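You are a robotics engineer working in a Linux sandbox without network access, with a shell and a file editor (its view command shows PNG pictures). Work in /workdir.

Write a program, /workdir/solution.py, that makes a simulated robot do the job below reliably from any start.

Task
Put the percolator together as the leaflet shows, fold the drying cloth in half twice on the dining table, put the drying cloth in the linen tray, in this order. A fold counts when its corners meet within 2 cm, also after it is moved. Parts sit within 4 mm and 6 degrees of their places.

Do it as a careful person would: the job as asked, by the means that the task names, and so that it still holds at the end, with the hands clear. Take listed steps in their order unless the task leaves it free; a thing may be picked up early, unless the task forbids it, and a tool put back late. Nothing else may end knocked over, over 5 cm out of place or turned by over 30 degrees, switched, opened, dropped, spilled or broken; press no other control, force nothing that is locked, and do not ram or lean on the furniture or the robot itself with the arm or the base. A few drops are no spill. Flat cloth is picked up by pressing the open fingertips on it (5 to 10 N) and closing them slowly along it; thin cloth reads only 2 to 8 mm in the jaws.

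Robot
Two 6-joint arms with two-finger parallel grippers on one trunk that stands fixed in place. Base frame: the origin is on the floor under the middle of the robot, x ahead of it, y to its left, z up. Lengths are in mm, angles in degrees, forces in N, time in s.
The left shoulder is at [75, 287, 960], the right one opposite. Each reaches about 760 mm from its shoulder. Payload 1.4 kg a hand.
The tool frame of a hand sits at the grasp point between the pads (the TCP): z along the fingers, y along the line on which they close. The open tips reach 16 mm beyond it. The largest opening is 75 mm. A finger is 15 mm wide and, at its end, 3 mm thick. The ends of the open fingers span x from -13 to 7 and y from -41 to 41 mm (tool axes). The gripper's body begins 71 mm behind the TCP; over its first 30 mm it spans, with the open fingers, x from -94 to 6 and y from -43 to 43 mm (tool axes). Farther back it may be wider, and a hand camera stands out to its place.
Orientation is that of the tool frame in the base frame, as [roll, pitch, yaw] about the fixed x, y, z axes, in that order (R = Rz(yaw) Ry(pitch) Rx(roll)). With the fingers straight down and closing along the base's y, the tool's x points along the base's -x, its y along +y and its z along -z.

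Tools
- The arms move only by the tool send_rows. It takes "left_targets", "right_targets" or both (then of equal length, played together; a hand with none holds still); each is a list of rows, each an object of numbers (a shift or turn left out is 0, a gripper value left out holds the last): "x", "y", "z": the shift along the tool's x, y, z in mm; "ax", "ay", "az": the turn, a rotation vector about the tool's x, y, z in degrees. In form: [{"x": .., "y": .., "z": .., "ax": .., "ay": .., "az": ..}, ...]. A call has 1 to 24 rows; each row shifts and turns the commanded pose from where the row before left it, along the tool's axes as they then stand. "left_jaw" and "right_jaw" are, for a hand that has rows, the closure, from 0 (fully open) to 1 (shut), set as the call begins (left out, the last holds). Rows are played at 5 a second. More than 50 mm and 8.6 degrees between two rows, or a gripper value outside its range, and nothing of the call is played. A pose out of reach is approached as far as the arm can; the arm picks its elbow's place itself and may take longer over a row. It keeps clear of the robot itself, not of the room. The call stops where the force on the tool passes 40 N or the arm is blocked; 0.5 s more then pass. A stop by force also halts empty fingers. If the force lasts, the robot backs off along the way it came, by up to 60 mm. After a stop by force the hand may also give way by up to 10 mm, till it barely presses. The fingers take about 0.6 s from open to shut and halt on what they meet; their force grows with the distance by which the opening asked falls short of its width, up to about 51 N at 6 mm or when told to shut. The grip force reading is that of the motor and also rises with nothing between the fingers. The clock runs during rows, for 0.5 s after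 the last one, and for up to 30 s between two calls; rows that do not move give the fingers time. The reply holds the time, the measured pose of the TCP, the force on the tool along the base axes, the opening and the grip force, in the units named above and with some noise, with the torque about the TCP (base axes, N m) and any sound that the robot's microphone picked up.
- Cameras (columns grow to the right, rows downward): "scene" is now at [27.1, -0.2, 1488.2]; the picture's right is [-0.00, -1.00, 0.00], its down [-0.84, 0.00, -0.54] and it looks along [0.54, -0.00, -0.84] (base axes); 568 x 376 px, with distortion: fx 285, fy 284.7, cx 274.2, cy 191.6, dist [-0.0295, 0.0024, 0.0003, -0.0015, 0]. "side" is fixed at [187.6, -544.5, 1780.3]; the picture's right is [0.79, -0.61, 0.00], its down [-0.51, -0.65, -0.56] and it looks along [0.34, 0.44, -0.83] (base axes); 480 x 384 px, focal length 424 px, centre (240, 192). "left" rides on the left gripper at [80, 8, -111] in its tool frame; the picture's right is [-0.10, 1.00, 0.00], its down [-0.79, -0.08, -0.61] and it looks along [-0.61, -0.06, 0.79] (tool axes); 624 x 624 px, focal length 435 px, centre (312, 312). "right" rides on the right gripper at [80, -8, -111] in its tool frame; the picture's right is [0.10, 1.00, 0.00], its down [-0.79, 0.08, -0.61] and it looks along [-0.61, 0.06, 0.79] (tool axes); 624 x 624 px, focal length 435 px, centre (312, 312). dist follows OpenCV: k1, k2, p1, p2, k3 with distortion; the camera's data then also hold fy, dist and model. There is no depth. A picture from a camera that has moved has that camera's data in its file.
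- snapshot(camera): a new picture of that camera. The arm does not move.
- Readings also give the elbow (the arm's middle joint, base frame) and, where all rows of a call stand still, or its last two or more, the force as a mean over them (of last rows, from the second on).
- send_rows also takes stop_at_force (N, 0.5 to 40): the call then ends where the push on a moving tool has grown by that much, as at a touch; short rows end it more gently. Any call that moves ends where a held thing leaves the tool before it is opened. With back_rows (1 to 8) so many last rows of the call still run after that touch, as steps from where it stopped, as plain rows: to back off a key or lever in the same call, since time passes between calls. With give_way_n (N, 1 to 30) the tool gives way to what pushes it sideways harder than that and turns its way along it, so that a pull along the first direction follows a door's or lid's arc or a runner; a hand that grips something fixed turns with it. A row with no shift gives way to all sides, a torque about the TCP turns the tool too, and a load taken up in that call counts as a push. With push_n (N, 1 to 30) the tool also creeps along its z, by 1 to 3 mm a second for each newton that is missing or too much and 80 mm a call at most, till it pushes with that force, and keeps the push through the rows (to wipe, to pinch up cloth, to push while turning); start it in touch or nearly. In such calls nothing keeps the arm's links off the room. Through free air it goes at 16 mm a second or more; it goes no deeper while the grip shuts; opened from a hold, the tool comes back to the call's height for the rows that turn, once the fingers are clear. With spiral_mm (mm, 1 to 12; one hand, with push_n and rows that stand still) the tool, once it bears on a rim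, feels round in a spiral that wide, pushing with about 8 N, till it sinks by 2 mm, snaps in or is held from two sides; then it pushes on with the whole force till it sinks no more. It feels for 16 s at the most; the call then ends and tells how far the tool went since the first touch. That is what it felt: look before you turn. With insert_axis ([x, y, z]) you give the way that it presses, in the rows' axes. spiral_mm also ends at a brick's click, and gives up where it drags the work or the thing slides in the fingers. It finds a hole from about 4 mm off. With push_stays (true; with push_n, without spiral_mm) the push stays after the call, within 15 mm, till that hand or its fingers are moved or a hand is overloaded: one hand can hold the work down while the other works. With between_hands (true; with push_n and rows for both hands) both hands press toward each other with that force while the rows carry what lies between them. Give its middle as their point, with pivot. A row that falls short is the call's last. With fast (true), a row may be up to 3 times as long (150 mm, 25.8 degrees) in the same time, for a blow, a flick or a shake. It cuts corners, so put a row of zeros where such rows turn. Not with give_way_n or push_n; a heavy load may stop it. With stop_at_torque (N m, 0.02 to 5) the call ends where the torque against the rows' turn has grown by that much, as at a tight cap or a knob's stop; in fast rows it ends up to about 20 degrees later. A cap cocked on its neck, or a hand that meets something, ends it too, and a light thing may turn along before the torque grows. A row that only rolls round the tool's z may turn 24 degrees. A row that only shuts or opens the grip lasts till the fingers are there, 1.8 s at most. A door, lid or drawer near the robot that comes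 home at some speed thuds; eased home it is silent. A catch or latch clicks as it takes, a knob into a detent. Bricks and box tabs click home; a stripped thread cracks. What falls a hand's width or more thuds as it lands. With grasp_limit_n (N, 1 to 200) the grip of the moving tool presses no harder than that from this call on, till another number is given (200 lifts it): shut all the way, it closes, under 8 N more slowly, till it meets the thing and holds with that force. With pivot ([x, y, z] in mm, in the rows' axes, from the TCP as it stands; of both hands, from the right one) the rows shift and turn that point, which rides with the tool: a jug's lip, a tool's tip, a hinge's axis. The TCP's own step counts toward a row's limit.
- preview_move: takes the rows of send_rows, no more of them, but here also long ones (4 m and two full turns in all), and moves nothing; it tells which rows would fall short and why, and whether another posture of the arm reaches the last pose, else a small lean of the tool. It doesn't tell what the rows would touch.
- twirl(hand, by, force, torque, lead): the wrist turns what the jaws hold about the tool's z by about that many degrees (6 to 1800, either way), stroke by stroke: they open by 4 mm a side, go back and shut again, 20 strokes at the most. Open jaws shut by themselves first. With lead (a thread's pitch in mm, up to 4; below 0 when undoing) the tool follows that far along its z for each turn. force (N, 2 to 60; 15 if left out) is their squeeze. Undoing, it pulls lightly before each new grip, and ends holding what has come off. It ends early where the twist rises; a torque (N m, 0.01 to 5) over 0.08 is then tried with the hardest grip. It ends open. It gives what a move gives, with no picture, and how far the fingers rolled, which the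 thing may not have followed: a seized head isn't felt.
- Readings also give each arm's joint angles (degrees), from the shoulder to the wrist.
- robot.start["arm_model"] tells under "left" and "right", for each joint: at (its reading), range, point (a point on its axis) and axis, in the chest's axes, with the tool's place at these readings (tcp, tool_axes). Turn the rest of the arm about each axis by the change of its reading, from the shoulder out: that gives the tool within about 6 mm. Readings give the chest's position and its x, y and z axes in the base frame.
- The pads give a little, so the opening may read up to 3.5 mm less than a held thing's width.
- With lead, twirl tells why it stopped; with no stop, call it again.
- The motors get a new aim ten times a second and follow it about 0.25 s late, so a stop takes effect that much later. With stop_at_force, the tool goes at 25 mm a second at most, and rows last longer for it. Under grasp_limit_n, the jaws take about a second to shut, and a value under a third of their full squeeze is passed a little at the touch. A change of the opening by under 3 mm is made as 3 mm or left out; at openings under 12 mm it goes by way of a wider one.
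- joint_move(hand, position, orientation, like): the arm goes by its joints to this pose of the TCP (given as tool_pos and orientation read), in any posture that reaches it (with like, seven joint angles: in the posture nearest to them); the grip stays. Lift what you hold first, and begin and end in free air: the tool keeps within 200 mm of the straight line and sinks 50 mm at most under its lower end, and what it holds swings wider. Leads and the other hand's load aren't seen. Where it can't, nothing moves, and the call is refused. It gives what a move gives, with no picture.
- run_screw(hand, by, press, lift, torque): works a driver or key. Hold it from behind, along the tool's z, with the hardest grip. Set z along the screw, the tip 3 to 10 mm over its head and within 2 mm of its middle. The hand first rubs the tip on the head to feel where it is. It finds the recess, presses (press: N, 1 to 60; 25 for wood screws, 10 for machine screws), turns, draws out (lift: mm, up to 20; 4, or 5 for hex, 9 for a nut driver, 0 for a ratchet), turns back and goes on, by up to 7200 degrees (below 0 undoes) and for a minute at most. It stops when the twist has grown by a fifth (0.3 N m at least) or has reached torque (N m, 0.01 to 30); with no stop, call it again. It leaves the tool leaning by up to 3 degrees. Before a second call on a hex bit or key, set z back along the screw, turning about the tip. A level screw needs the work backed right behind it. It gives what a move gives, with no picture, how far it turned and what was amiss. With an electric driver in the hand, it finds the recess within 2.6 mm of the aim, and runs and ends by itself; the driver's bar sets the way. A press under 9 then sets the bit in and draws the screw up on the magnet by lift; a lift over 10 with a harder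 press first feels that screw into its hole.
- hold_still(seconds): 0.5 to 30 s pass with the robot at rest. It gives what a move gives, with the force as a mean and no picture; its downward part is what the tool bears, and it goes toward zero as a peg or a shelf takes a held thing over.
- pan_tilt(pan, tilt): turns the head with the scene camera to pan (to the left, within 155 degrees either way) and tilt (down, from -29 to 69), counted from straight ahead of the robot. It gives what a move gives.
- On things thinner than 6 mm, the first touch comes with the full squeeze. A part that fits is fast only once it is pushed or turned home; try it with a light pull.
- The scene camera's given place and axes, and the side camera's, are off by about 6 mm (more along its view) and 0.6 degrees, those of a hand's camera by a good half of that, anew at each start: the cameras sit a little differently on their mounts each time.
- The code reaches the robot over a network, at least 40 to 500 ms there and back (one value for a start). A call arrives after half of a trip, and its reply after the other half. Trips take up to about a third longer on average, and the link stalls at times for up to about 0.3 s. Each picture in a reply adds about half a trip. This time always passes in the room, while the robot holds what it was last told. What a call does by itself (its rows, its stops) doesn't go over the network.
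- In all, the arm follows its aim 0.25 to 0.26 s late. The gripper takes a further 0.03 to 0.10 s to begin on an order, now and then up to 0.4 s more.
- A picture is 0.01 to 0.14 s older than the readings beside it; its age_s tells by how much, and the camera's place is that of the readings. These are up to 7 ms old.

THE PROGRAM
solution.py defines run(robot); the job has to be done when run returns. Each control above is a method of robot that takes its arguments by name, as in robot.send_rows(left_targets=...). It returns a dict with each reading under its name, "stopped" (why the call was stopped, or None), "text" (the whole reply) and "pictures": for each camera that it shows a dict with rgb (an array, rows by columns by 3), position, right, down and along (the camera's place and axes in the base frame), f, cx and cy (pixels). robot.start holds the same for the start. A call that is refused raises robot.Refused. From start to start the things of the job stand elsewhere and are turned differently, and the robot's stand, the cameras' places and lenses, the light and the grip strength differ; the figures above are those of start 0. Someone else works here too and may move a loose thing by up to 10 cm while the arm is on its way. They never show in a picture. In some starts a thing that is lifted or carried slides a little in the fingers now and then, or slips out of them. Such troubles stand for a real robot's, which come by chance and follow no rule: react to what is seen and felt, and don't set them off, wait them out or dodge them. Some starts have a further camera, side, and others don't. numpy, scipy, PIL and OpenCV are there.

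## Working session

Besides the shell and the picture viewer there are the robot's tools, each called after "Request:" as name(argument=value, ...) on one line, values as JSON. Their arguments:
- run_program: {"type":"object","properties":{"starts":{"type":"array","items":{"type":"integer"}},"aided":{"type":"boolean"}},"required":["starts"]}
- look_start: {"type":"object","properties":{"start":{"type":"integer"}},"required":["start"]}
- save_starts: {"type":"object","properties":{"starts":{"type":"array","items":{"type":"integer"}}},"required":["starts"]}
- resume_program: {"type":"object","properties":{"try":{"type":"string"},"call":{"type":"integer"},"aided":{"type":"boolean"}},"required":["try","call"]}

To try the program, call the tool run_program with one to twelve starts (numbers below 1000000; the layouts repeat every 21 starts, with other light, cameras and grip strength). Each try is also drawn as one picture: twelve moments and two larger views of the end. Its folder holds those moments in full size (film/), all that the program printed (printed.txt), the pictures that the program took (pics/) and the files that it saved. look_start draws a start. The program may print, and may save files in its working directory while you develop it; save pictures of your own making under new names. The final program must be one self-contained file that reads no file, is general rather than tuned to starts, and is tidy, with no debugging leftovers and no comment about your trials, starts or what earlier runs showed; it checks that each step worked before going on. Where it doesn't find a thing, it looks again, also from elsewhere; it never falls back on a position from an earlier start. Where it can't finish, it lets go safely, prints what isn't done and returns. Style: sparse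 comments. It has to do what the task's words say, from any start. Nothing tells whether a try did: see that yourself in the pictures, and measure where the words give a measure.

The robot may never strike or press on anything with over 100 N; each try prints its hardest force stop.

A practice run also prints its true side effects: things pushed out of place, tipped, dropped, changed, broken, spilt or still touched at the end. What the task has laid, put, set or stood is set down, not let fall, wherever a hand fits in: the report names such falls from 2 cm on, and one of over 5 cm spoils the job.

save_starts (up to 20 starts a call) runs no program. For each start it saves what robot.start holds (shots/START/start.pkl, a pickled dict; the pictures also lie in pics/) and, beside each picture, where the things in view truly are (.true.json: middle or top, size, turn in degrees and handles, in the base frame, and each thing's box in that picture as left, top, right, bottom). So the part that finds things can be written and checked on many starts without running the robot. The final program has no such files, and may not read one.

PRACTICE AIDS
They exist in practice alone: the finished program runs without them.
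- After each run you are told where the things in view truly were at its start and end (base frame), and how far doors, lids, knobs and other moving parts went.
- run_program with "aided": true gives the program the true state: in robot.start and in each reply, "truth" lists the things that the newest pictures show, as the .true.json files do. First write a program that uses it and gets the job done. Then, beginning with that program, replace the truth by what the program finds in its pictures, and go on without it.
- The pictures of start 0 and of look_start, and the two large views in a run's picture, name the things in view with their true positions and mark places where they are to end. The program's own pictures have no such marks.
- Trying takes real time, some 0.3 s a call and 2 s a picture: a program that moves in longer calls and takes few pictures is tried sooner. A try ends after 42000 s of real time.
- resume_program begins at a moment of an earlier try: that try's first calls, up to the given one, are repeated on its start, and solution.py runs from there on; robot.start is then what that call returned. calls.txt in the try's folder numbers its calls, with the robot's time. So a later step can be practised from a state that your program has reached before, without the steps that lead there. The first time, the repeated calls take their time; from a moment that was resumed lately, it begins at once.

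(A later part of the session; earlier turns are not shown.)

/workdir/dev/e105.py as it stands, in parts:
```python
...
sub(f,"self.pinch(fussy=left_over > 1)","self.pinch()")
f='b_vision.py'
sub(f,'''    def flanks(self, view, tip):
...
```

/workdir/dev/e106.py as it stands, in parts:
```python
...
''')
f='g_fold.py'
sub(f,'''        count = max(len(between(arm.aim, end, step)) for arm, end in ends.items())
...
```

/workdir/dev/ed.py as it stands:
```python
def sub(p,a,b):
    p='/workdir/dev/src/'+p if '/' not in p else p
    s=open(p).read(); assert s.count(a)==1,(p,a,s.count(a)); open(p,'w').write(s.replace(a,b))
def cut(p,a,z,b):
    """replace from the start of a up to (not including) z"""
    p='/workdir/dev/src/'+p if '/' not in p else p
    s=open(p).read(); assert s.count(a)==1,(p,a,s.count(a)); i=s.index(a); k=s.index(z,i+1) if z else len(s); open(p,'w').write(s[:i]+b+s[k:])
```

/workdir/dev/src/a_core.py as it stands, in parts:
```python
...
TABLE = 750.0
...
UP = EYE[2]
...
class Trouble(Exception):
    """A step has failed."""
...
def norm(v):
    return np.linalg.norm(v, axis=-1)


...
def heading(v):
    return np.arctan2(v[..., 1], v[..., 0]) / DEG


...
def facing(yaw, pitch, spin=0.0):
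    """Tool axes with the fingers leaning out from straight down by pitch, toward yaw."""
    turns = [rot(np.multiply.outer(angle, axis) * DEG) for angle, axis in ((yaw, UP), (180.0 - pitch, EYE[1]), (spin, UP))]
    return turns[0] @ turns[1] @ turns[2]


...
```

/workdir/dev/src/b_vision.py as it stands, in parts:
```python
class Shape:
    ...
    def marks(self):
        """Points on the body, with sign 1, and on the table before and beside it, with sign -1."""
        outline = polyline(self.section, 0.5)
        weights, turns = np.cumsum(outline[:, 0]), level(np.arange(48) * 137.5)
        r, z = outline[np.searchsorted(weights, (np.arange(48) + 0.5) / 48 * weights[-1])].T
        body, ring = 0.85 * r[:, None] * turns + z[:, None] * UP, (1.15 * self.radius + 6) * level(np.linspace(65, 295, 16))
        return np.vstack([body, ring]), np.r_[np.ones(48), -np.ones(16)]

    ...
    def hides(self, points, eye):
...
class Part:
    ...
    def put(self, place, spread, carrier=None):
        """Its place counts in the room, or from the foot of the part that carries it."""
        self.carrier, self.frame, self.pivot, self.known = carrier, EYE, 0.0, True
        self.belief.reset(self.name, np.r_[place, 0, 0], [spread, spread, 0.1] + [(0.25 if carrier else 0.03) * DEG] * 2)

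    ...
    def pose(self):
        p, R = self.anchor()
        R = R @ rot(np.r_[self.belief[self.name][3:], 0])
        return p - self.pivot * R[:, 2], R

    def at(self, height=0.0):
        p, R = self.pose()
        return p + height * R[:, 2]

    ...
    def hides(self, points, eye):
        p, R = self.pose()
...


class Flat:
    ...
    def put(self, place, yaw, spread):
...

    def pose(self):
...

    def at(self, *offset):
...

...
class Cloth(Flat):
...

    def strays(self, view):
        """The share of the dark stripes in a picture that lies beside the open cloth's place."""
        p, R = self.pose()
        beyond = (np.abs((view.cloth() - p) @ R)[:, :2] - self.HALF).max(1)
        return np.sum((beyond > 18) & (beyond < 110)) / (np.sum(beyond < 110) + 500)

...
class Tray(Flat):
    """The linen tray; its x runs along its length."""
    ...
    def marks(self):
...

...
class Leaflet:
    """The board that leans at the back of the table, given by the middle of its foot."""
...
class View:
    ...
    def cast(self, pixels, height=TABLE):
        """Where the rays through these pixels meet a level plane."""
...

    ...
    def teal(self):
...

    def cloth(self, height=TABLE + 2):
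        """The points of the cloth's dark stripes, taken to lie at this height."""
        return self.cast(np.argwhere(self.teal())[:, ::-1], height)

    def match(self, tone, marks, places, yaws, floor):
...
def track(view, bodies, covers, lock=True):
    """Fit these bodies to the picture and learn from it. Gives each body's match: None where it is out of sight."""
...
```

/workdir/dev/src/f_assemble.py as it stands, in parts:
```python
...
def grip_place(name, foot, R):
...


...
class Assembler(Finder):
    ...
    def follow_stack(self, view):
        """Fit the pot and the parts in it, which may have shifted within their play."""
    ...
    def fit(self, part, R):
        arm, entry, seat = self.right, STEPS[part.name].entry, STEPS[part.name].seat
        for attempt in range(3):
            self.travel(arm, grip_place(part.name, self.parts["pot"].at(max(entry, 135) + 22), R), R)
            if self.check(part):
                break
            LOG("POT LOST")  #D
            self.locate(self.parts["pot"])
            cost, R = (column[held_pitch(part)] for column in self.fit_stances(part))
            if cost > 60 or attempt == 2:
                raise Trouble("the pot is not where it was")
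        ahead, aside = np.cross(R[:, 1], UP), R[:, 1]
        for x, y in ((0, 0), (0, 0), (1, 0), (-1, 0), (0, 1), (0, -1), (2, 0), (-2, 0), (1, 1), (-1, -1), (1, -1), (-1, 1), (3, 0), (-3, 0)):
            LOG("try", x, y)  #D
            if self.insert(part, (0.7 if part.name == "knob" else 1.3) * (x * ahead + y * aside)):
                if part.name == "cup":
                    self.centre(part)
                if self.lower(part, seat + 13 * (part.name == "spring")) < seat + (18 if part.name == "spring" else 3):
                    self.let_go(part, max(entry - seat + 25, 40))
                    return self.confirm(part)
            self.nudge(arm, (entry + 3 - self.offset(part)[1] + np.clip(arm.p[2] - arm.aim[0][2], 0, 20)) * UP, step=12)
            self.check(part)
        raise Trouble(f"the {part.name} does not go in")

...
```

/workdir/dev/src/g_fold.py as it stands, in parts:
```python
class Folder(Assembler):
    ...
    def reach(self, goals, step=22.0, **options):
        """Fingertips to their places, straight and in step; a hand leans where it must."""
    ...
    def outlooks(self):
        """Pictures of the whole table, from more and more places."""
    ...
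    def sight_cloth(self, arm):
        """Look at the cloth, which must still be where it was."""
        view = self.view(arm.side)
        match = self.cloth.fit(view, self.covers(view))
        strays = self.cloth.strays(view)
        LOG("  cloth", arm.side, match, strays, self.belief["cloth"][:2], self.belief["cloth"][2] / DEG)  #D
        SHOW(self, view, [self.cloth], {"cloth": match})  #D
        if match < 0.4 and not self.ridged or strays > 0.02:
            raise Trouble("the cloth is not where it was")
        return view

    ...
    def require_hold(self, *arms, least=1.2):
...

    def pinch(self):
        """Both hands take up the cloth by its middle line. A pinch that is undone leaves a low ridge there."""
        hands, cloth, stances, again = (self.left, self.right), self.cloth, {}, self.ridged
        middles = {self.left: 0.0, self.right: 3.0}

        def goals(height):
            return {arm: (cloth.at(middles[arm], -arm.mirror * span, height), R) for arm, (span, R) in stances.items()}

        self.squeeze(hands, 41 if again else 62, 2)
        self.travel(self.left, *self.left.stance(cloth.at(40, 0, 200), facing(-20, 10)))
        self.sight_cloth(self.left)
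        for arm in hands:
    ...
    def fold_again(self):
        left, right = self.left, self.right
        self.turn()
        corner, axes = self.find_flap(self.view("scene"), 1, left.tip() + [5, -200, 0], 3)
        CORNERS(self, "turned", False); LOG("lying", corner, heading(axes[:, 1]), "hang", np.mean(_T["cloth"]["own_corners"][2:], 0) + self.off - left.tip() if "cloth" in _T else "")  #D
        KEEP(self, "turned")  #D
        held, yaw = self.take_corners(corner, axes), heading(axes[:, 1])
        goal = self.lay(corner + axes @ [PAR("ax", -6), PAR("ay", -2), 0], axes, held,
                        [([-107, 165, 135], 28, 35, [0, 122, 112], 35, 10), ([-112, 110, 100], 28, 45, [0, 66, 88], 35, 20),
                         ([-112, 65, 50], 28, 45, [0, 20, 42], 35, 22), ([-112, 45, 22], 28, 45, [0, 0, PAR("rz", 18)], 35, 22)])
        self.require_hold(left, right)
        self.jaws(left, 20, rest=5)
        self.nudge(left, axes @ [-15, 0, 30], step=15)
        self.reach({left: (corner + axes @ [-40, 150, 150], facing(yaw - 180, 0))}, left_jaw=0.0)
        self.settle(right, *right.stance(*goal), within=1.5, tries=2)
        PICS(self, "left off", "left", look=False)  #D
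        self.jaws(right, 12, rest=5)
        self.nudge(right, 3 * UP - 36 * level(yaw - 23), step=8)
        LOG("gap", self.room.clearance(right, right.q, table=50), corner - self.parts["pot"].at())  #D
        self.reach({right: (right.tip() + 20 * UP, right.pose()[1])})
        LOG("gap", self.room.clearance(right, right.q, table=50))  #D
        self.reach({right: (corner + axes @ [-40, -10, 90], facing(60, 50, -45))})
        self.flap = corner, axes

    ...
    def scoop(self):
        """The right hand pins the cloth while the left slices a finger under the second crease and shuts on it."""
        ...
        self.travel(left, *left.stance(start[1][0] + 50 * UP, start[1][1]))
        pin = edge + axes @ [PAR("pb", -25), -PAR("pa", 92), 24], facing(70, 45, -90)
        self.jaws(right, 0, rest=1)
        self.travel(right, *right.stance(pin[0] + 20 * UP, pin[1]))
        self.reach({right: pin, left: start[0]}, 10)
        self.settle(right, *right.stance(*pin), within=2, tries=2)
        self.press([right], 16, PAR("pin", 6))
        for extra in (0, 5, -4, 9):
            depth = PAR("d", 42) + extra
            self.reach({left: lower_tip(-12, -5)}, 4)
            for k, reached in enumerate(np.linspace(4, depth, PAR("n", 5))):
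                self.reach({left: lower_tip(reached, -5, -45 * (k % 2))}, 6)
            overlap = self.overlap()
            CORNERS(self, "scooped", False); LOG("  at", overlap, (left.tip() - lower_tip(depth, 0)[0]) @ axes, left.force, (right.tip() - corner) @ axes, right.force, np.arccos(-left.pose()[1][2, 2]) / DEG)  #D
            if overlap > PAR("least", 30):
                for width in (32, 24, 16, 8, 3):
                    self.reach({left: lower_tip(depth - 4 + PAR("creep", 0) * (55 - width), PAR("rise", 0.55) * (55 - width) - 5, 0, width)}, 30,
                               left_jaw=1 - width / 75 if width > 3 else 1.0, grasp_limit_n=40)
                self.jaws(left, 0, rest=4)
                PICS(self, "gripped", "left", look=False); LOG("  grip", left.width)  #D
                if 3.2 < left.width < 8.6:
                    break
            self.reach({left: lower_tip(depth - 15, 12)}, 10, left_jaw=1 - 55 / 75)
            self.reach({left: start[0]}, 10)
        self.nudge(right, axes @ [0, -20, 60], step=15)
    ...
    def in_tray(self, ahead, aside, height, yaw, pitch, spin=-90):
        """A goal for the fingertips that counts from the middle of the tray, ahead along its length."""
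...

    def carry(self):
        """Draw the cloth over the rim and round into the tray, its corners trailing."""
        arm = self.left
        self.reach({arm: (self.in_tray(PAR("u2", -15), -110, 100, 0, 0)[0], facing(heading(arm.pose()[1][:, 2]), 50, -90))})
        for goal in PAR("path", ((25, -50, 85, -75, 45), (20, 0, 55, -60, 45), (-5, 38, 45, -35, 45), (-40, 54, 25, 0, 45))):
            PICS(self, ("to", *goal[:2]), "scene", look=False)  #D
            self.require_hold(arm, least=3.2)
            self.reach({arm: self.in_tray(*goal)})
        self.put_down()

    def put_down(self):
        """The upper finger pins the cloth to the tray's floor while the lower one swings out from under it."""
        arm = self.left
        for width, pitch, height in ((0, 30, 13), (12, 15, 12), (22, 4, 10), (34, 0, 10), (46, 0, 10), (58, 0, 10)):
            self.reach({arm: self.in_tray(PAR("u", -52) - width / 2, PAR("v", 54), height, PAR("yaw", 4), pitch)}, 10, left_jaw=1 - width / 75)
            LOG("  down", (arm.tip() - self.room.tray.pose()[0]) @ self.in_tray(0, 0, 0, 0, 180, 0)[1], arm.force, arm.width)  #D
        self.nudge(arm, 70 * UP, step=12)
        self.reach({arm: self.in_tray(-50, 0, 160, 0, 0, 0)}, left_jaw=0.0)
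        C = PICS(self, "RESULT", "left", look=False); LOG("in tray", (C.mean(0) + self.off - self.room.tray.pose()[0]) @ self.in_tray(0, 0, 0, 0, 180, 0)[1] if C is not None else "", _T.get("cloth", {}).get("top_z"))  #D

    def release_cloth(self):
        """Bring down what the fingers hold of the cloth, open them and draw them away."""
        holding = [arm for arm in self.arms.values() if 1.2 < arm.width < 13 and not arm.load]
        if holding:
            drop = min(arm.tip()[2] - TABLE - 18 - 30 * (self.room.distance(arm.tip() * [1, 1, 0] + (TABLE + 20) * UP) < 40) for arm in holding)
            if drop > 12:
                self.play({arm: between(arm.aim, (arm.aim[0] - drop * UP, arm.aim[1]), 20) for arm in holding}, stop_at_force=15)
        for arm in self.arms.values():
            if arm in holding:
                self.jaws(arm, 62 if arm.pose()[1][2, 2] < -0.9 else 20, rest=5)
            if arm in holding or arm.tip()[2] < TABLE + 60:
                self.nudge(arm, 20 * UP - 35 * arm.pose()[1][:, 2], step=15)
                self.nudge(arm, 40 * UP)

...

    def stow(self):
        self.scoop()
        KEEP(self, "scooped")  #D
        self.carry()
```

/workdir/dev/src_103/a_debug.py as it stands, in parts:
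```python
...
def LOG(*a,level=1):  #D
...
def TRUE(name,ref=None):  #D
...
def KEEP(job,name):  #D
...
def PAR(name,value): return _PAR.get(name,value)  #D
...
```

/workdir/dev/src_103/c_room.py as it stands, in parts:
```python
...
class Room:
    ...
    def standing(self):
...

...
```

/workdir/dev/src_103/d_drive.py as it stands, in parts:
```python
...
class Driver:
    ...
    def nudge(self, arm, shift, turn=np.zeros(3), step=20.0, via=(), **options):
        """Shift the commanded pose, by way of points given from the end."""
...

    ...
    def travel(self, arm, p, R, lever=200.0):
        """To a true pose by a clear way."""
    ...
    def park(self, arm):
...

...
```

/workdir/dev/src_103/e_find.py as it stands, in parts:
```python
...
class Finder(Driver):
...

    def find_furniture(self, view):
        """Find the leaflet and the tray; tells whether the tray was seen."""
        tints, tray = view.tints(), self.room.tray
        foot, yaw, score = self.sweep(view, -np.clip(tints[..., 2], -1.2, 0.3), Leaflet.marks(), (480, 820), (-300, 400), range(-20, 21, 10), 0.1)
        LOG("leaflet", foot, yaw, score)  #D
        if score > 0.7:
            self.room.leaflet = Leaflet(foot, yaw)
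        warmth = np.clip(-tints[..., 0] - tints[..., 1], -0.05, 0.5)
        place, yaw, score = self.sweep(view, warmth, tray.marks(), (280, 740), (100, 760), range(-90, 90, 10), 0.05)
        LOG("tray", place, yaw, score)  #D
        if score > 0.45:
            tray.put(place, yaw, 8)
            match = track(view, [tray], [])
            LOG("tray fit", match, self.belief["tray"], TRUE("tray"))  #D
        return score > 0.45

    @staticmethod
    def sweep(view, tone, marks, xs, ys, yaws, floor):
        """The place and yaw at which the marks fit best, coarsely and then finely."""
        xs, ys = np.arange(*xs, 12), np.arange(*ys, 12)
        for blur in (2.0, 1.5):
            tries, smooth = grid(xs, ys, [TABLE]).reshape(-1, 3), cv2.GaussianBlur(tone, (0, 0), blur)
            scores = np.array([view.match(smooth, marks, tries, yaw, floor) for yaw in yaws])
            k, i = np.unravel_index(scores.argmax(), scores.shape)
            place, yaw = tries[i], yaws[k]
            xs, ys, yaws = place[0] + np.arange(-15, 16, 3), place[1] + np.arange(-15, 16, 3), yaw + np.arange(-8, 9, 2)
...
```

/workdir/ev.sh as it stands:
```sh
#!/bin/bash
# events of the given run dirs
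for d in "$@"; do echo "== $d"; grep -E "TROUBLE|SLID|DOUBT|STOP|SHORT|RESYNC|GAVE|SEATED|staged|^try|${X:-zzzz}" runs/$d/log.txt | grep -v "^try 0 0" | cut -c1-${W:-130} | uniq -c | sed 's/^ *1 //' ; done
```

```bash
cd /workdir/dev && cp -r src src_106 && cat > e107.py <<'EOF'
from ed import *
g='g_fold.py'
sub(g,'PAR("d", 42)','PAR("d", 44)')
sub(g,'PAR("creep", 0)','PAR("creep", 0.25)')
sub(g,'middles = {self.left: 0.0, self.right: 3.0}','middles = {self.left: -1.0, self.right: 6.0}')
sub(g,'PAR("ax", -6), PAR("ay", -2)','PAR("ax", -3.5), PAR("ay", -1)')
sub('f_assemble.py','''            self.travel(arm, grip_place(part.name, self.parts["pot"].at(max(entry, 135) + 22), R), R)
''','''            height = entry + 22 if part.name == "stem" else max(entry, 135) + 22
            self.travel(arm, grip_place(part.name, self.parts["pot"].at(height - 6 * attempt), R), R)
''')
sub('b_vision.py','''    def strays(self, view):''','''    def strays(self, view, covers):''')
sub('b_vision.py','''np.abs((view.cloth() - p) @ R)[:, :2] - self.HALF''','''np.abs((view.cloth(covers=covers) - p) @ R)[:, :2] - self.HALF''')
sub('b_vision.py','''    def cloth(self, height=TABLE + 2):
        """The points of the cloth's dark stripes, taken to lie at this height."""
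        return self.cast(np.argwhere(self.teal())[:, ::-1], height)
''','''    def cloth(self, height=TABLE + 2, covers=()):
        """The points of the cloth's dark stripes, taken to lie at this height, less those that things mirror."""
        points = self.cast(np.argwhere(self.teal())[:, ::-1], height)
        for cover in covers:
            points = points[~cover.hides(points, self.pose()[0])]
        return points
''')
sub(g,'self.cloth.strays(view)','self.cloth.strays(view, self.room.standing())')
cut('e_find.py','    def find_furniture(self, view):','    @staticmethod\n    def sweep','''    def find_furniture(self, view):
        """Find the leaflet and the tray; tells whether the tray was seen."""
        darkness = -np.clip(view.tints()[..., 2], -1.2, 0.3)
        foot, yaw, score = self.sweep(view, darkness, Leaflet.marks(), (480, 820), (-300, 400), range(-20, 21, 10), 0.1)
        LOG("leaflet", foot, yaw, score)  #D
        if score > 0.7:
            self.room.leaflet = Leaflet(foot, yaw)
        return self.find_tray(view)

    def find_tray(self, view, beyond=0.0):
        """Tells whether the tray was seen, and farther than this from where it was."""
        tints, tray = view.tints(), self.room.tray
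        warmth = np.clip(-tints[..., 0] - tints[..., 1], -0.05, 0.5)
        place, yaw, score = self.sweep(view, warmth, tray.marks(), (280, 740), (100, 760), range(-90, 90, 10), 0.05)
        LOG("tray", place, yaw, score, place - tray.pose()[0])  #D
        if score < 0.45 or norm(place - tray.pose()[0]) < beyond:
            return False
        tray.put(place, yaw, 8)
        match = track(view, [tray], [])
        LOG("tray fit", match, self.belief["tray"], TRUE("tray"))  #D
        return True

''')
cut(g,'    def carry(self):','    def put_down(self):','''    def carry(self):
        """Draw the cloth over the rim and round into the tray, its corners trailing."""
        arm = self.left
        self.reach({arm: (self.in_tray(PAR("u2", -15), -110, 100, 0, 0)[0], facing(heading(arm.pose()[1][:, 2]), 50, -90))})
        way = (25, -50, 85, -75, 45), (20, 0, 55, -60, 45), (-5, 38, 45, -35, 45), (-40, 54, 25, 0, 45)
        for _ in range(2):
            for goal in way:
                self.require_hold(arm, least=3.2)
                self.reach({arm: self.in_tray(*goal)})
            if not self.find_tray(self.view("scene"), beyond=25):
                break
            LOG("TROUBLE tray moved")  #D
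            self.nudge(arm, 45 * UP)
        self.put_down()

''')
cut(g,'    def stow(self):',None,'''    def stow(self):
        self.park(self.left)
        self.find_tray(self.view("scene"))
        self.scoop()
        KEEP(self, "scooped")  #D
        self.carry()
        self.check_stowed()
''')
sub(g,'    def release_cloth(self):','''    def check_stowed(self):
        for view in self.outlooks():
            if self.find_tray(view):
                middle, axes = self.room.tray.pose()
                points = (view.cloth(TABLE + 15, self.room.standing()) - middle) @ axes
                beyond = (np.abs(points[:, :2]) - Tray.HALF).max(1)
                LOG("stowed", np.sum(beyond < 0), np.sum((beyond > 0) & (beyond < 120)), np.percentile(beyond[beyond < 120], [98, 99.5]), self.follow_stack(view))  #D
                if np.sum(beyond < 0) > 300 + 20 * np.sum((beyond > 5) & (beyond < 120)):
                    return
        raise Trouble("the cloth was not seen lying in the tray")

    def release_cloth(self):''')
EOF
python3 e107.py && python3 build.py && cd .. && ./par.sh "{'*':[{}]}" && python3 tt.py 0 1 2 3 4 5 6 7 8 9 10 11 12 13 14 15 16 17 18 19 20 | cut -c1-200
```

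```text
2031 lines
 0 pot(544,-252,20) stem(502,-402) spri(732,-223) cup(314,-327) plat(393,-233) lid(647,-412) knob(399,-338) tray[539, 421, 757]-98 tab[571, 30, 750]-90 
     cloth[[359, 247], [339, -155], [619, -165], [641, 237]] head[-0.2, 57.0] f285 fh435,435 [ 2.7100e+01 -2.0000e-01  1.4882e+03] []
 1 pot(507,-254,1) stem(470,-411) spri(635,-153) cup(356,-335) plat(315,-232) lid(706,-316) knob(565,-398) tray[465, 404, 757]-74 tab[571, 30, 750]-90 
     cloth[[309, 239], [295, -163], [576, -169], [591, 233]] head[-1.5, 59.1] f277 fh435,435 [  24.6   -1.9 1485.6] []
 2 pot(456,-267,-1) stem(338,-400) spri(645,-360) cup(234,-426) plat(266,-219) lid(470,-401) knob(236,-337) tray[417, 411, 757]-99 tab[471, 30, 750]-90 
     cloth[[517, 237], [235, 239], [226, -164], [508, -166]] head[-1.1, 61.0] f288 fh435,435 [ 2.2300e+01 -1.3000e+00  1.4832e+03] ['leaflet']
 3 pot(438,-211,-1) stem(419,-343) spri(367,-132) cup(307,-347) plat(263,-163) lid(620,-271) knob(297,-271) tray[541, 474, 757]-89 tab[521, 80, 750]-90 
     cloth[[567, 287], [285, 289], [276, -114], [558, -116]] head[-1.7, 63.2] f239 fh435,435 [  19.5   -1.9 1480.7] []
 4 pot(443,-278,8) stem(507,-398) spri(290,-318) cup(314,-401) plat(288,-234) lid(664,-326) knob(641,-231) tray[436, 393, 765]-105 tab[521, 30, 750]-90 
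     cloth[[595, 243], [314, 239], [315, -164], [595, -158]] head[4.2, 54.1] f274 fh435,435 [  30.2    5.7 1492. ] []
 5 pot(438,-215,-6) stem(495,-369) spri(374,-349) cup(296,-333) plat(278,-228) lid(723,-226) knob(619,-134) tray[425, 466, 757]-83 tab[521, 80, 750]-90 
     cloth[[291, 303], [243, -97], [523, -127], [571, 273]] head[6.4, 62.3] f275 fh435,435 [  20.3    7.5 1481.7] []
 6 pot(487,-236,3) stem(512,-406) spri(496,-329) cup(375,-390) plat(342,-212) lid(645,-381) knob(322,-305) tray[556, 380, 757]-96 tab[571, 30, 750]-90 
     cloth[[617, 237], [335, 239], [326, -164], [608, -166]] head[-1.5, 55.0] f284 fh435,435 [  29.4   -2.  1490.8] []
 7 pot(507,-241,8) stem(419,-374) spri(511,-331) cup(290,-418) plat(337,-225) lid(678,-346) knob(310,-342) tray[513, 429, 757]-82 tab[521, 30, 750]-90 
     cloth[[567, 237], [285, 239], [276, -164], [558, -166]] head[2.0, 59.8] f316 fh435,435 [  23.9    2.4 1484.8] []
 8 pot(490,-292,0) stem(509,-425) spri(624,-312) cup(337,-428) plat(353,-271) lid(744,-415) knob(342,-354) tray[471, 368, 757]-84 tab[571, -20, 750]-90 
     cloth[[595, 175], [313, 179], [303, -224], [584, -227]] head[-2.8, 59.2] f273 fh435,435 [  24.5   -3.4 1485.4] []
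 9 pot(454,-232,1) stem(410,-376) spri(705,-376) cup(659,-264) plat(306,-292) lid(537,-380) knob(322,-377) tray[528, 390, 757]-79 tab[521, 30, 750]-90 
     cloth[[325, 251], [290, -150], [570, -171], [605, 230]] head[-5.8, 63.3] f244 fh435,435 [  19.    -6.6 1480.5] []
10 pot(439,-165,0) stem(533,-307) spri(610,-173) cup(391,-300) plat(302,-123) lid(706,-254) knob(279,-277) tray[520, 511, 757]-93 tab[521, 130, 750]-90 
     cloth[[564, 321], [283, 313], [288, -89], [569, -82]] head[12.4, 60.7] f314 fh435,435 [  21.2   14.8 1483.7] ['leaflet']
11 pot(409,-320,5) stem(387,-435) spri(530,-322) cup(260,-467) plat(255,-256) lid(578,-406) knob(251,-361) tray[441, 362, 765]-91 tab[471, -20, 750]-90 
     cloth[[525, 196], [245, 174], [270, -227], [551, -206]] head[-5.2, 63.6] f299 fh435,435 [  18.7   -5.9 1480.2] []
12 pot(463,-155,12) stem(478,-303) spri(589,-136) cup(268,-305) plat(301,-109) lid(708,-190) knob(299,-194) tray[474, 523, 757]-96 tab[521, 130, 750]-90 
     cloth[[547, 327], [266, 317], [275, -86], [555, -76]] head[12.8, 61.6] f272 fh435,435 [  19.9   15.  1482.6] ['leaflet']
13 pot(439,-365,0) stem(422,-497) spri(591,-331) cup(297,-524) plat(298,-348) lid(688,-450) knob(305,-447) tray[467, 276, 765]-96 tab[521, -70, 750]-90 
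     cloth[[304, 122], [284, -280], [564, -290], [586, 112]] head[-10.8, 61.7] f249 fh435,435 [  20.3  -12.7 1482.5] []
14 pot(443,-269,-1) stem(530,-390) spri(561,-259) cup(286,-436) plat(286,-257) lid(667,-417) knob(390,-364) tray[466, 351, 765]-82 tab[521, -20, 750]-90 
     cloth[[283, 206], [253, -195], [533, -213], [564, 189]] head[-1.0, 60.2] f310 fh435,435 [ 2.3300e+01 -1.2000e+00  1.4843e+03] []
15 pot(435,-353,12) stem(692,-374) spri(301,-282) cup(345,-510) plat(282,-351) lid(573,-501) knob(295,-421) tray[491, 305, 765]-108 tab[521, -70, 750]-90 
     cloth[[596, 142], [314, 140], [312, -263], [593, -261]] head[-6.5, 61.9] f273 fh435,435 [  20.7   -7.6 1482.2] []
16 pot(496,-295,9) stem(468,-444) spri(665,-277) cup(365,-463) plat(346,-265) lid(767,-355) knob(342,-349) tray[510, 322, 765]-92 tab[571, -20, 750]-90 
     cloth[[626, 186], [346, 160], [378, -241], [657, -215]] head[-4.8, 58.5] f310 fh435,435 [  25.1   -6.  1486.3] []
17 pot(499,-245,0) stem(492,-393) spri(652,-221) cup(367,-369) plat(362,-236) lid(634,-376) knob(335,-303) tray[508, 390, 757]-96 tab[571, 30, 750]-90 
     cloth[[620, 252], [339, 240], [350, -162], [631, -151]] head[-6.3, 62.5] f250 fh435,435 [  20.1   -7.2 1481.6] []
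18 pot(437,-325,0) stem(499,-453) spri(386,-228) cup(295,-472) plat(260,-292) lid(645,-385) knob(284,-394) tray[509, 374, 757]-81 tab[521, -20, 750]-90 
     cloth[[320, 196], [299, -206], [580, -217], [602, 185]] head[-2.9, 61.4] f256 fh435,435 [  21.7   -3.4 1482.7] []
19 pot(526,-344,17) stem(431,-492) spri(631,-187) cup(322,-528) plat(339,-305) lid(626,-494) knob(329,-422) tray[527, 277, 765]-95 tab[571, -70, 750]-90 
     cloth[[590, 139], [309, 127], [320, -275], [601, -264]] head[-9.0, 57.5] f265 fh435,435 [  25.6  -11.3 1487.5] []
20 pot(496,-326,2) stem(479,-459) spri(572,-228) cup(353,-439) plat(340,-262) lid(723,-344) knob(336,-357) tray[539, 365, 765]-66 tab[571, -20, 750]-90 
     cloth[[617, 187], [335, 189], [326, -214], [608, -216]] head[-2.5, 58.0] f288 fh435,435 [  25.9   -3.2 1486.9] []
```

Request:
run_program(starts=[126,127,128,129,130,131,133,134], aided=true)

```text
start 126: the program ran to its end; ended at 345 s after 227 calls; force stops 0; side effects: perc basket on the floor; picture: runs/111_start126/film.png
truly, at the start (base frame, mm): coffee pot middle [544.0, -252.0, 807.0], turned 20.0 degrees; pump stem middle [502.0, -402.0, 815.0], turned -65.0 degrees; copper spring middle [732.0, -223.0, 760.0], turned 150.0 degrees; coffee filter cup middle [314.0, -327.0, 770.0], turned -10.0 degrees; spreader plate middle [393.0, -233.0, 757.0], turned -92.0 degrees; coffee pot lid middle [647.0, -412.0, 773.0], turned -112.0 degrees; amber knob middle [399.0, -338.0, 765.0], turned 63.0 degrees; drying cloth middle [493.0, 45.0, 751.0], its own corners [[339.0, -155.0, 751.0], [619.0, -165.0, 751.0], [641.0, 237.0, 751.0], [359.0, 247.0, 751.0]], 100% lying open; dining table top [571.0, 30.0, 750.0], turned -90.0 degrees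; linen tray top [539.0, 421.0, 757.0], turned -98.0 degrees
truly, at the end (base frame, mm): coffee pot middle [544.0, -252.0, 807.0], turned 20.0 degrees; pump stem middle [542.0, -252.0, 819.0], turned -46.0 degrees; copper spring middle [541.0, -253.0, 815.0], turned 126.0 degrees; coffee filter cup middle [-741.0, 1933.0, 28.0], turned -83.0 degrees; spreader plate middle [393.0, -233.0, 757.0], turned -92.0 degrees; coffee pot lid middle [647.0, -412.0, 773.0], turned -112.0 degrees; amber knob middle [399.0, -338.0, 765.0], turned 63.0 degrees; drying cloth middle [493.0, 45.0, 751.0], its own corners [[339.0, -155.0, 751.0], [619.0, -165.0, 751.0], [641.0, 237.0, 751.0], [359.0, 247.0, 751.0]], 100% lying open; dining table top [571.0, 30.0, 750.0], turned -90.0 degrees; linen tray top [539.0, 421.0, 757.0], turned -98.0 degrees
Stopped: the cup is not in its place. Not done: put the percolator together; fold the cloth twice; put the cloth in the tray.

start 127: the program ran to its end; ended at 464 s after 337 calls; force stops 0; side effects: none; picture: runs/111_start127/film.png
truly, at the start (base frame, mm): coffee pot middle [507.0, -254.0, 807.0], turned 1.0 degrees; pump stem middle [470.0, -411.0, 815.0], turned -105.0 degrees; copper spring middle [635.0, -153.0, 760.0], turned -149.0 degrees; coffee filter cup middle [356.0, -335.0, 770.0], turned -121.0 degrees; spreader plate middle [315.0, -232.0, 757.0], turned -161.0 degrees; coffee pot lid middle [706.0, -316.0, 773.0], turned -22.0 degrees; amber knob middle [565.0, -398.0, 765.0], turned -72.0 degrees; drying cloth middle [446.0, 39.0, 751.0], its own corners [[295.0, -163.0, 751.0], [576.0, -169.0, 751.0], [591.0, 233.0, 751.0], [309.0, 239.0, 751.0]], 100% lying open; dining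 table top [571.0, 30.0, 750.0], turned -90.0 degrees; linen tray top [465.0, 404.0, 757.0], turned -74.0 degrees
truly, at the end (base frame, mm): coffee pot middle [507.0, -254.0, 807.0], turned 1.0 degrees; pump stem middle [509.0, -255.0, 819.0], turned -84.0 degrees; copper spring middle [508.0, -255.0, 815.0], turned -148.0 degrees; coffee filter cup middle [509.0, -255.0, 845.0], turned -108.0 degrees; spreader plate middle [509.0, -255.0, 872.0], turned -167.0 degrees; coffee pot lid middle [508.0, -254.0, 881.0], turned -11.0 degrees; amber knob middle [508.0, -253.0, 910.0], turned -49.0 degrees; drying cloth middle [454.0, 412.0, 762.0], its own corners [[533.0, 496.0, 758.0], [524.0, 496.0, 760.0], [527.0, 497.0, 761.0], [528.0, 500.0, 763.0]], 27% lying open; dining table top [571.0, 30.0, 750.0], turned -90.0 degrees; linen tray top [465.0, 404.0, 757.0], turned -74.0 degrees; linen tray middle [465.0, 404.0, 765.0], turned -74.0 degrees
Done.

start 128: the program ran to its end; ended at 466 s after 282 calls; force stops 0; side effects: none; picture: runs/111_start128/film.png
truly, at the start (base frame, mm): coffee pot middle [456.0, -267.0, 807.0], turned -1.0 degrees; pump stem middle [338.0, -400.0, 815.0], turned 165.0 degrees; copper spring middle [645.0, -360.0, 760.0], turned 36.0 degrees; coffee filter cup middle [234.0, -426.0, 770.0], turned -76.0 degrees; spreader plate middle [266.0, -219.0, 757.0], turned 1.0 degrees; coffee pot lid middle [470.0, -401.0, 773.0], turned -155.0 degrees; amber knob middle [236.0, -337.0, 765.0], turned 2.0 degrees; drying cloth middle [375.0, 41.0, 751.0], its own corners [[226.0, -164.0, 751.0], [508.0, -166.0, 751.0], [517.0, 237.0, 751.0], [235.0, 239.0, 751.0]], 100% lying open; dining table top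 [471.0, 30.0, 750.0], turned -90.0 degrees; linen tray top [417.0, 411.0, 757.0], turned -99.0 degrees; leaflet middle [666.0, 38.0, 883.0], turned -87.0 degrees
truly, at the end (base frame, mm): coffee pot middle [456.0, -267.0, 807.0], turned -1.0 degrees; pump stem middle [459.0, -267.0, 819.0], turned -169.0 degrees; copper spring middle [460.0, -266.0, 815.0], turned 44.0 degrees; coffee filter cup middle [386.0, -306.0, 779.0], turned 67.0 degrees; spreader plate middle [266.0, -219.0, 757.0], turned 1.0 degrees; coffee pot lid middle [470.0, -401.0, 773.0], turned -155.0 degrees; amber knob middle [236.0, -337.0, 765.0], turned 2.0 degrees; drying cloth middle [375.0, 41.0, 751.0], its own corners [[226.0, -164.0, 751.0], [508.0, -166.0, 751.0], [517.0, 237.0, 751.0], [235.0, 239.0, 751.0]], 100% lying open; dining table top [471.0, 30.0, 750.0], turned -90.0 degrees; linen tray top [417.0, 411.0, 757.0], turned -99.0 degrees; linen tray middle [417.0, 411.0, 765.0], turned -99.0 degrees
Stopped: the cup is not in its place. Not done: put the percolator together; fold the cloth twice; put the cloth in the tray.

start 129: the program ran to its end; ended at 574 s after 343 calls; force stops 0; side effects: none; picture: runs/111_start129/film.png
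truly, at the start (base frame, mm): coffee pot middle [438.0, -211.0, 807.0], turned -1.0 degrees; pump stem middle [419.0, -343.0, 815.0], turned 17.0 degrees; copper spring middle [367.0, -132.0, 760.0], turned 58.0 degrees; coffee filter cup middle [307.0, -347.0, 770.0], turned -134.0 degrees; spreader plate middle [263.0, -163.0, 757.0], turned 56.0 degrees; coffee pot lid middle [620.0, -271.0, 773.0], turned -24.0 degrees; amber knob middle [297.0, -271.0, 765.0], turned -108.0 degrees; drying cloth middle [425.0, 91.0, 751.0], its own corners [[276.0, -114.0, 751.0], [558.0, -116.0, 751.0], [567.0, 287.0, 751.0], [285.0, 289.0, 751.0]], 100% lying open; dining table top [521.0, 80.0, 750.0], turned -90.0 degrees; linen tray top [541.0, 474.0, 757.0], turned -89.0 degrees
truly, at the end (base frame, mm): coffee pot middle [438.0, -211.0, 807.0], turned -1.0 degrees; pump stem middle [438.0, -211.0, 819.0], turned 38.0 degrees; coffee filter cup middle [438.0, -210.0, 845.0], turned -110.0 degrees; spreader plate middle [439.0, -211.0, 872.0], turned 16.0 degrees; coffee pot lid middle [439.0, -211.0, 881.0], turned -14.0 degrees; amber knob middle [438.0, -211.0, 910.0], turned -71.0 degrees; drying cloth middle [521.0, 495.0, 762.0], its own corners [[620.0, 557.0, 758.0], [608.0, 562.0, 760.0], [614.0, 561.0, 761.0], [610.0, 564.0, 763.0]], 26% lying open; dining table top [521.0, 80.0, 750.0], turned -90.0 degrees; linen tray top [541.0, 474.0, 757.0], turned -89.0 degrees; linen tray middle [541.0, 474.0, 765.0], turned -89.0 degrees
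Done.

start 130: the program ran to its end; ended at 646 s after 373 calls; force stops 0; side effects: none; picture: runs/111_start130/film.png
truly, at the start (base frame, mm): coffee pot middle [443.0, -278.0, 807.0], turned 8.0 degrees; pump stem middle [507.0, -398.0, 815.0], turned -179.0 degrees; copper spring middle [290.0, -318.0, 760.0], turned 38.0 degrees; coffee filter cup middle [314.0, -401.0, 770.0], turned -95.0 degrees; spreader plate middle [288.0, -234.0, 757.0], turned 104.0 degrees; coffee pot lid middle [664.0, -326.0, 773.0], turned -96.0 degrees; amber knob middle [641.0, -231.0, 765.0], turned 152.0 degrees; drying cloth middle [458.0, 44.0, 751.0], its own corners [[315.0, -164.0, 751.0], [595.0, -158.0, 751.0], [595.0, 243.0, 751.0], [314.0, 239.0, 751.0]], 100% lying open; dining table top [521.0, 30.0, 750.0], turned -90.0 degrees; linen tray top [436.0, 393.0, 757.0], turned -105.0 degrees; linen tray middle [436.0, 393.0, 765.0], turned -105.0 degrees
truly, at the end (base frame, mm): coffee pot middle [443.0, -278.0, 807.0], turned 8.0 degrees; pump stem middle [445.0, -278.0, 819.0], turned -164.0 degrees; copper spring middle [446.0, -278.0, 815.0], turned 74.0 degrees; coffee filter cup middle [445.0, -278.0, 845.0], turned -70.0 degrees; spreader plate middle [446.0, -278.0, 872.0], turned 71.0 degrees; coffee pot lid middle [443.0, -278.0, 881.0], turned -90.0 degrees; amber knob middle [443.0, -278.0, 910.0], turned 167.0 degrees; drying cloth middle [422.0, 409.0, 766.0], its own corners [[503.0, 343.0, 758.0], [545.0, 438.0, 758.0], [536.0, 431.0, 760.0], [522.0, 445.0, 761.0]], 27% lying open; dining table top [521.0, 30.0, 750.0], turned -90.0 degrees; linen tray top [436.0, 393.0, 757.0], turned -105.0 degrees; linen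 tray middle [436.0, 393.0, 765.0], turned -105.0 degrees
Done.

start 131: the program ran to its end; ended at 742 s after 438 calls; force stops 0; side effects: none; picture: runs/111_start131/film.png
truly, at the start (base frame, mm): coffee pot middle [438.0, -215.0, 807.0], turned -6.0 degrees; pump stem middle [495.0, -369.0, 815.0], turned -104.0 degrees; copper spring middle [374.0, -349.0, 760.0], turned -15.0 degrees; coffee filter cup middle [296.0, -333.0, 770.0], turned -115.0 degrees; spreader plate middle [278.0, -228.0, 757.0], turned -151.0 degrees; coffee pot lid middle [723.0, -226.0, 773.0], turned -28.0 degrees; amber knob middle [619.0, -134.0, 765.0], turned -70.0 degrees; drying cloth middle [411.0, 92.0, 751.0], its own corners [[243.0, -97.0, 751.0], [523.0, -127.0, 751.0], [571.0, 273.0, 751.0], [291.0, 303.0, 751.0]], 100% lying open; dining table top [521.0, 80.0, 750.0], turned -90.0 degrees; linen tray top [425.0, 466.0, 757.0], turned -83.0 degrees
truly, at the end (base frame, mm): coffee pot middle [427.0, -229.0, 807.0], turned 13.0 degrees; pump stem middle [428.0, -229.0, 819.0], turned -65.0 degrees; copper spring middle [429.0, -228.0, 815.0], turned 25.0 degrees; coffee filter cup middle [428.0, -228.0, 845.0], turned -77.0 degrees; spreader plate middle [428.0, -229.0, 872.0], turned 162.0 degrees; coffee pot lid middle [427.0, -229.0, 881.0], turned 1.0 degrees; amber knob middle [427.0, -229.0, 910.0], turned -31.0 degrees; drying cloth middle [397.0, 77.0, 759.0], its own corners [[420.0, 13.0, 751.0], [439.0, -20.0, 751.0], [431.0, 23.0, 754.0], [444.0, 1.0, 775.0]], 30% lying open; dining table top [521.0, 80.0, 750.0], turned -90.0 degrees; linen tray top [425.0, 466.0, 757.0], turned -83.0 degrees; linen tray middle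 [425.0, 466.0, 765.0], turned -83.0 degrees
Stopped: the fingers do not hold the cloth. Not done: put the cloth in the tray.

start 133: the program ran to its end; ended at 667 s after 375 calls; force stops 0; side effects: none; picture: runs/111_start133/film.png
truly, at the start (base frame, mm): coffee pot middle [507.0, -241.0, 807.0], turned 8.0 degrees; pump stem middle [419.0, -374.0, 815.0], turned -141.0 degrees; copper spring middle [511.0, -331.0, 760.0], turned -95.0 degrees; coffee filter cup middle [290.0, -418.0, 770.0], turned 31.0 degrees; spreader plate middle [337.0, -225.0, 757.0], turned -59.0 degrees; coffee pot lid middle [678.0, -346.0, 773.0], turned -96.0 degrees; amber knob middle [310.0, -342.0, 765.0], turned -154.0 degrees; drying cloth middle [425.0, 41.0, 751.0], its own corners [[276.0, -164.0, 751.0], [558.0, -166.0, 751.0], [567.0, 237.0, 751.0], [285.0, 239.0, 751.0]], 100% lying open; dining table top [521.0, 30.0, 750.0], turned -90.0 degrees; linen tray top [513.0, 429.0, 757.0], turned -82.0 degrees
truly, at the end (base frame, mm): coffee pot middle [507.0, -241.0, 807.0], turned 8.0 degrees; pump stem middle [508.0, -241.0, 819.0], turned -121.0 degrees; copper spring middle [508.0, -242.0, 815.0], turned -83.0 degrees; coffee filter cup middle [509.0, -242.0, 845.0], turned 76.0 degrees; spreader plate middle [509.0, -242.0, 872.0], turned -96.0 degrees; coffee pot lid middle [509.0, -241.0, 881.0], turned -84.0 degrees; amber knob middle [508.0, -241.0, 910.0], turned -117.0 degrees; drying cloth middle [369.0, 14.0, 759.0], its own corners [[413.0, -36.0, 751.0], [399.0, -62.0, 751.0], [367.0, -68.0, 752.0], [339.0, -74.0, 754.0]], 30% lying open; dining table top [521.0, 30.0, 750.0], turned -90.0 degrees; linen tray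 top [513.0, 429.0, 757.0], turned -82.0 degrees; linen tray middle [513.0, 429.0, 765.0], turned -82.0 degrees
Stopped: the fingers do not hold the cloth. Not done: put the cloth in the tray.

start 134: the program ran to its end; ended at 586 s after 339 calls; force stops 0; side effects: none; picture: runs/111_start134/film.png
truly, at the start (base frame, mm): coffee pot middle [490.0, -292.0, 807.0], turned 0.0 degrees; pump stem middle [509.0, -425.0, 815.0], turned -64.0 degrees; copper spring middle [624.0, -312.0, 760.0], turned 56.0 degrees; coffee filter cup middle [337.0, -428.0, 770.0], turned -3.0 degrees; spreader plate middle [353.0, -271.0, 757.0], turned -86.0 degrees; coffee pot lid middle [744.0, -415.0, 773.0], turned -176.0 degrees; amber knob middle [342.0, -354.0, 765.0], turned -100.0 degrees; drying cloth middle [452.0, -20.0, 751.0], its own corners [[303.0, -224.0, 751.0], [584.0, -227.0, 751.0], [595.0, 175.0, 751.0], [313.0, 179.0, 751.0]], 100% lying open; dining table top [571.0, -20.0, 750.0], turned -90.0 degrees; linen tray top [471.0, 368.0, 757.0], turned -84.0 degrees
truly, at the end (base frame, mm): coffee pot middle [490.0, -291.0, 807.0], turned 0.0 degrees; pump stem middle [493.0, -291.0, 819.0], turned -48.0 degrees; copper spring middle [493.0, -290.0, 815.0], turned 124.0 degrees; coffee filter cup middle [493.0, -291.0, 845.0], turned 23.0 degrees; spreader plate middle [493.0, -291.0, 872.0], turned 168.0 degrees; coffee pot lid middle [491.0, -291.0, 881.0], turned -164.0 degrees; amber knob middle [491.0, -292.0, 910.0], turned -78.0 degrees; drying cloth middle [464.0, 375.0, 762.0], its own corners [[552.0, 447.0, 758.0], [544.0, 450.0, 761.0], [558.0, 445.0, 758.0], [555.0, 448.0, 763.0]], 27% lying open; dining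 table top [571.0, -20.0, 750.0], turned -90.0 degrees; linen tray top [471.0, 368.0, 757.0], turned -84.0 degrees; linen tray middle [471.0, 368.0, 765.0], turned -84.0 degrees
Done.
```

```bash
cd /workdir; ./sm.sh runs/111_*; W=200 ./ev.sh 111_start126 111_start128 111_start131
```

```text
111_start126: STOP (right hand): the held thing left the tool|TROUBLE the right arm was stopped on its way: (right hand): the held thing left the tool|TROUBLE the cup was not found|TROUBLE the cup was not found|TROUBLE the cup was not found|TROUBLE the cup was not found|TROUBLE the cup was not found|TROUBLE the cup was not found|GAVE UP the cup is not in its place|

111_start127: flanks [121 115 119 115] -0.34|turned [-3 -6 -3]|held [26 0. -14] 2.5|gap 14|gap 15|folded 11 rel [[-3 -10 -2] [-1 -1 1] [0 -6 3]]|at 43| grip 4.0|lifted 10|RESULT 9 rel [[9 0 -2] [3 1 1] [4 4 3]]|

111_start128: STOP (right hand): the held thing left the tool|TROUBLE the right arm was stopped on its way: (right hand): the held thing left the tool|TROUBLE the cup was not found|TROUBLE the cup was not found|TROUBLE the cup was not found|TROUBLE the cup was not found|TROUBLE the cup was not found|TROUBLE the cup was not found|GAVE UP the cup is not in its place|

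111_start129: flanks [120 115 120 111] -0.33|turned [-8 -7 -2]|held [24 0. -12] 2.5|gap 14|gap 14|folded 14 rel [[-8 -11 -2] [0 -1 1] [2 -3 3]]|at 41|STOP (left hand): the held thing left the tool| grip 3.9|lifted 16|RESULT 13 rel [[12 -5 -2] [6 -1 1] [2 2 3]]|

111_start130: flanks [120 113 98 104] -0.43|TROUBLE the cloth has not risen in one ridge|flanks [121 114 101 121] -0.27|turned [-101 -11 0]|held [30 0. -16] 2.4|gap 16|gap 15|folded 113 rel [[-113 -9 0] [-15 2 2] [-10 13 3]]|at 48| grip 3.8|lifted 117|RESULT 104 rel [[-42 -95 0] [-9 -7 2] [-23 7 3]]|

111_start131: TROUBLE the spring is not where it was|SHORT right the arm can't take that pose from this posture; short by 7.0 mm and 0.0 degrees)|flanks [106 95 97 104] -1.35|TROUBLE the cloth has not risen in one ridge|flanks [77 124 103 118] -0.23|turned [-21 29 0]|held [-17 0. -60] 2.0|held [-17 0. -60] 2.3|held [14 0. -22] 2.3|gap -6.88|gap -5.96|folded 45 rel [[-19 32 0] [-7 44 3] [5 19 26]]|at 27|at 31|STOP (left hand): the held thing left the tool| grip 2.0|at 24|at 31| grip 2.0|GAVE UP the fingers do not hold the cloth|

111_start133: flanks [105 94 118 115] -1.04|TROUBLE the cloth has not risen in one ridge|flanks [74 144 116 116] -0.08|turned [4 27 0]|held [18 0. -3.5] 1.9|held [22 0. -36] 2.2|gap 33|gap 39|SHORT left the arm would meet the other arm; short by 31 mm and 2.0 degrees)|folded 138 rel [[11 27 0] [-48 -4 53] [-50 5 122]]|at 0.0|at 0.0|at 7.0|at 17|GAVE UP the fingers do not hold the cloth|SHORT left joint 4 at its end 14 mm and 1.0 degrees)|

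111_start134: flanks [120 116 119 116] -0.23|turned [-6 -7 -2]|held [22 0. -17] 2.8|gap 18|gap 17|folded 13 rel [[-5 -9 -2] [-9 -9 1] [-3 -8 2]]|at 37|STOP (left hand): the held thing left the tool| grip 4.2|lifted 14|RESULT 15 rel [[8 -3 -3] [14 -5 -3] [11 -2 2]]|

== 111_start126
SEATED stem [-1.68 -0.01  4.  ] [0.0, 0.0, 4.0] tilt 0
plan staged 50.0 10.3 7.59 24.14 [ 504.05 -403.25  750.05]
SEATED spring [-3.8  -0.56 54.97] [-3.0, -1.0, 55.0] tilt 0
STOP stopped in row 4 (right hand): the held thing left the tool; the commanded pose is now the measured one
TROUBLE the right arm was stopped on its way: stopped in row 4 (right hand): the held thing left the tool; the commanded pose is now the measured one
      6 TROUBLE the cup was not found
GAVE UP the cup is not in its place
== 111_start128
SEATED stem [0.22 0.18 4.  ] [1.0, 1.0, 4.0] tilt 0
try 1 0
try -1 0
try 0 1
try 0 -1
try 2 0
SLID [ 6.61 -0.59  0.84 -0.02 -0.01] [ 3.96 -0.79  2.87 -0.03  0.05]
SLID [ 3.96 -0.79  2.87 -0.03  0.05] [ 3.64 -0.84  3.04 -0.02  0.06]
try -2 0
SLID [ 3.64 -0.84  3.04 -0.02  0.06] [ 3.98 -0.94  2.22 -0.05 -0.03]
SLID [ 3.98 -0.94  2.22 -0.05 -0.03] [ 6.74 -1.53  1.12  0.03 -0.03]
SEATED spring [ 3.25  0.21 54.99] [4.0, 0.0, 55.0] tilt 0
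STOP stopped in row 7 (right hand): the held thing left the tool; the commanded pose is now the measured one
TROUBLE the right arm was stopped on its way: stopped in row 7 (right hand): the held thing left the tool; the commanded pose is now the measured one
      6 TROUBLE the cup was not found
GAVE UP the cup is not in its place
== 111_start131
SEATED stem [ 1.2  -0.26  4.01] [2.0, 0.0, 4.0] tilt 0
DOUBT spring 0.22
TROUBLE the spring is not where it was
SHORT right hand out of reach, approached as far as the arm can: row 3 (row 3: the arm can't take that pose from this posture; short by 7.0 mm and 0.0 degrees)
SEATED spring [ 3.43 -0.29 55.  ] [4.0, -1.0, 55.0] tilt 0
SEATED cup [ 0.12  0.16 75.03] [2.0, 0.0, 75.0] tilt 0
SEATED plate [  0.58  -0.38 115.11] [2.0, -1.0, 115.0] tilt 0
RESYNC [-0.51 -0.97 -8.46] [-0.17  0.87  0.21]
SEATED lid [ -2.63  -0.17 108.  ] [1.0, 0.0, 108.0] tilt 0
SEATED knob [ -1.2   -0.51 145.39] [2.0, 0.0, 145.0] tilt 0
TROUBLE the cloth has not risen in one ridge
STOP stopped in row 2 (left hand): the held thing left the tool; the commanded pose is now the measured one
GAVE UP the fingers do not hold the cloth
RESYNC [-1.2   1.86 42.23] [-5.72  6.16 -0.93]
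```

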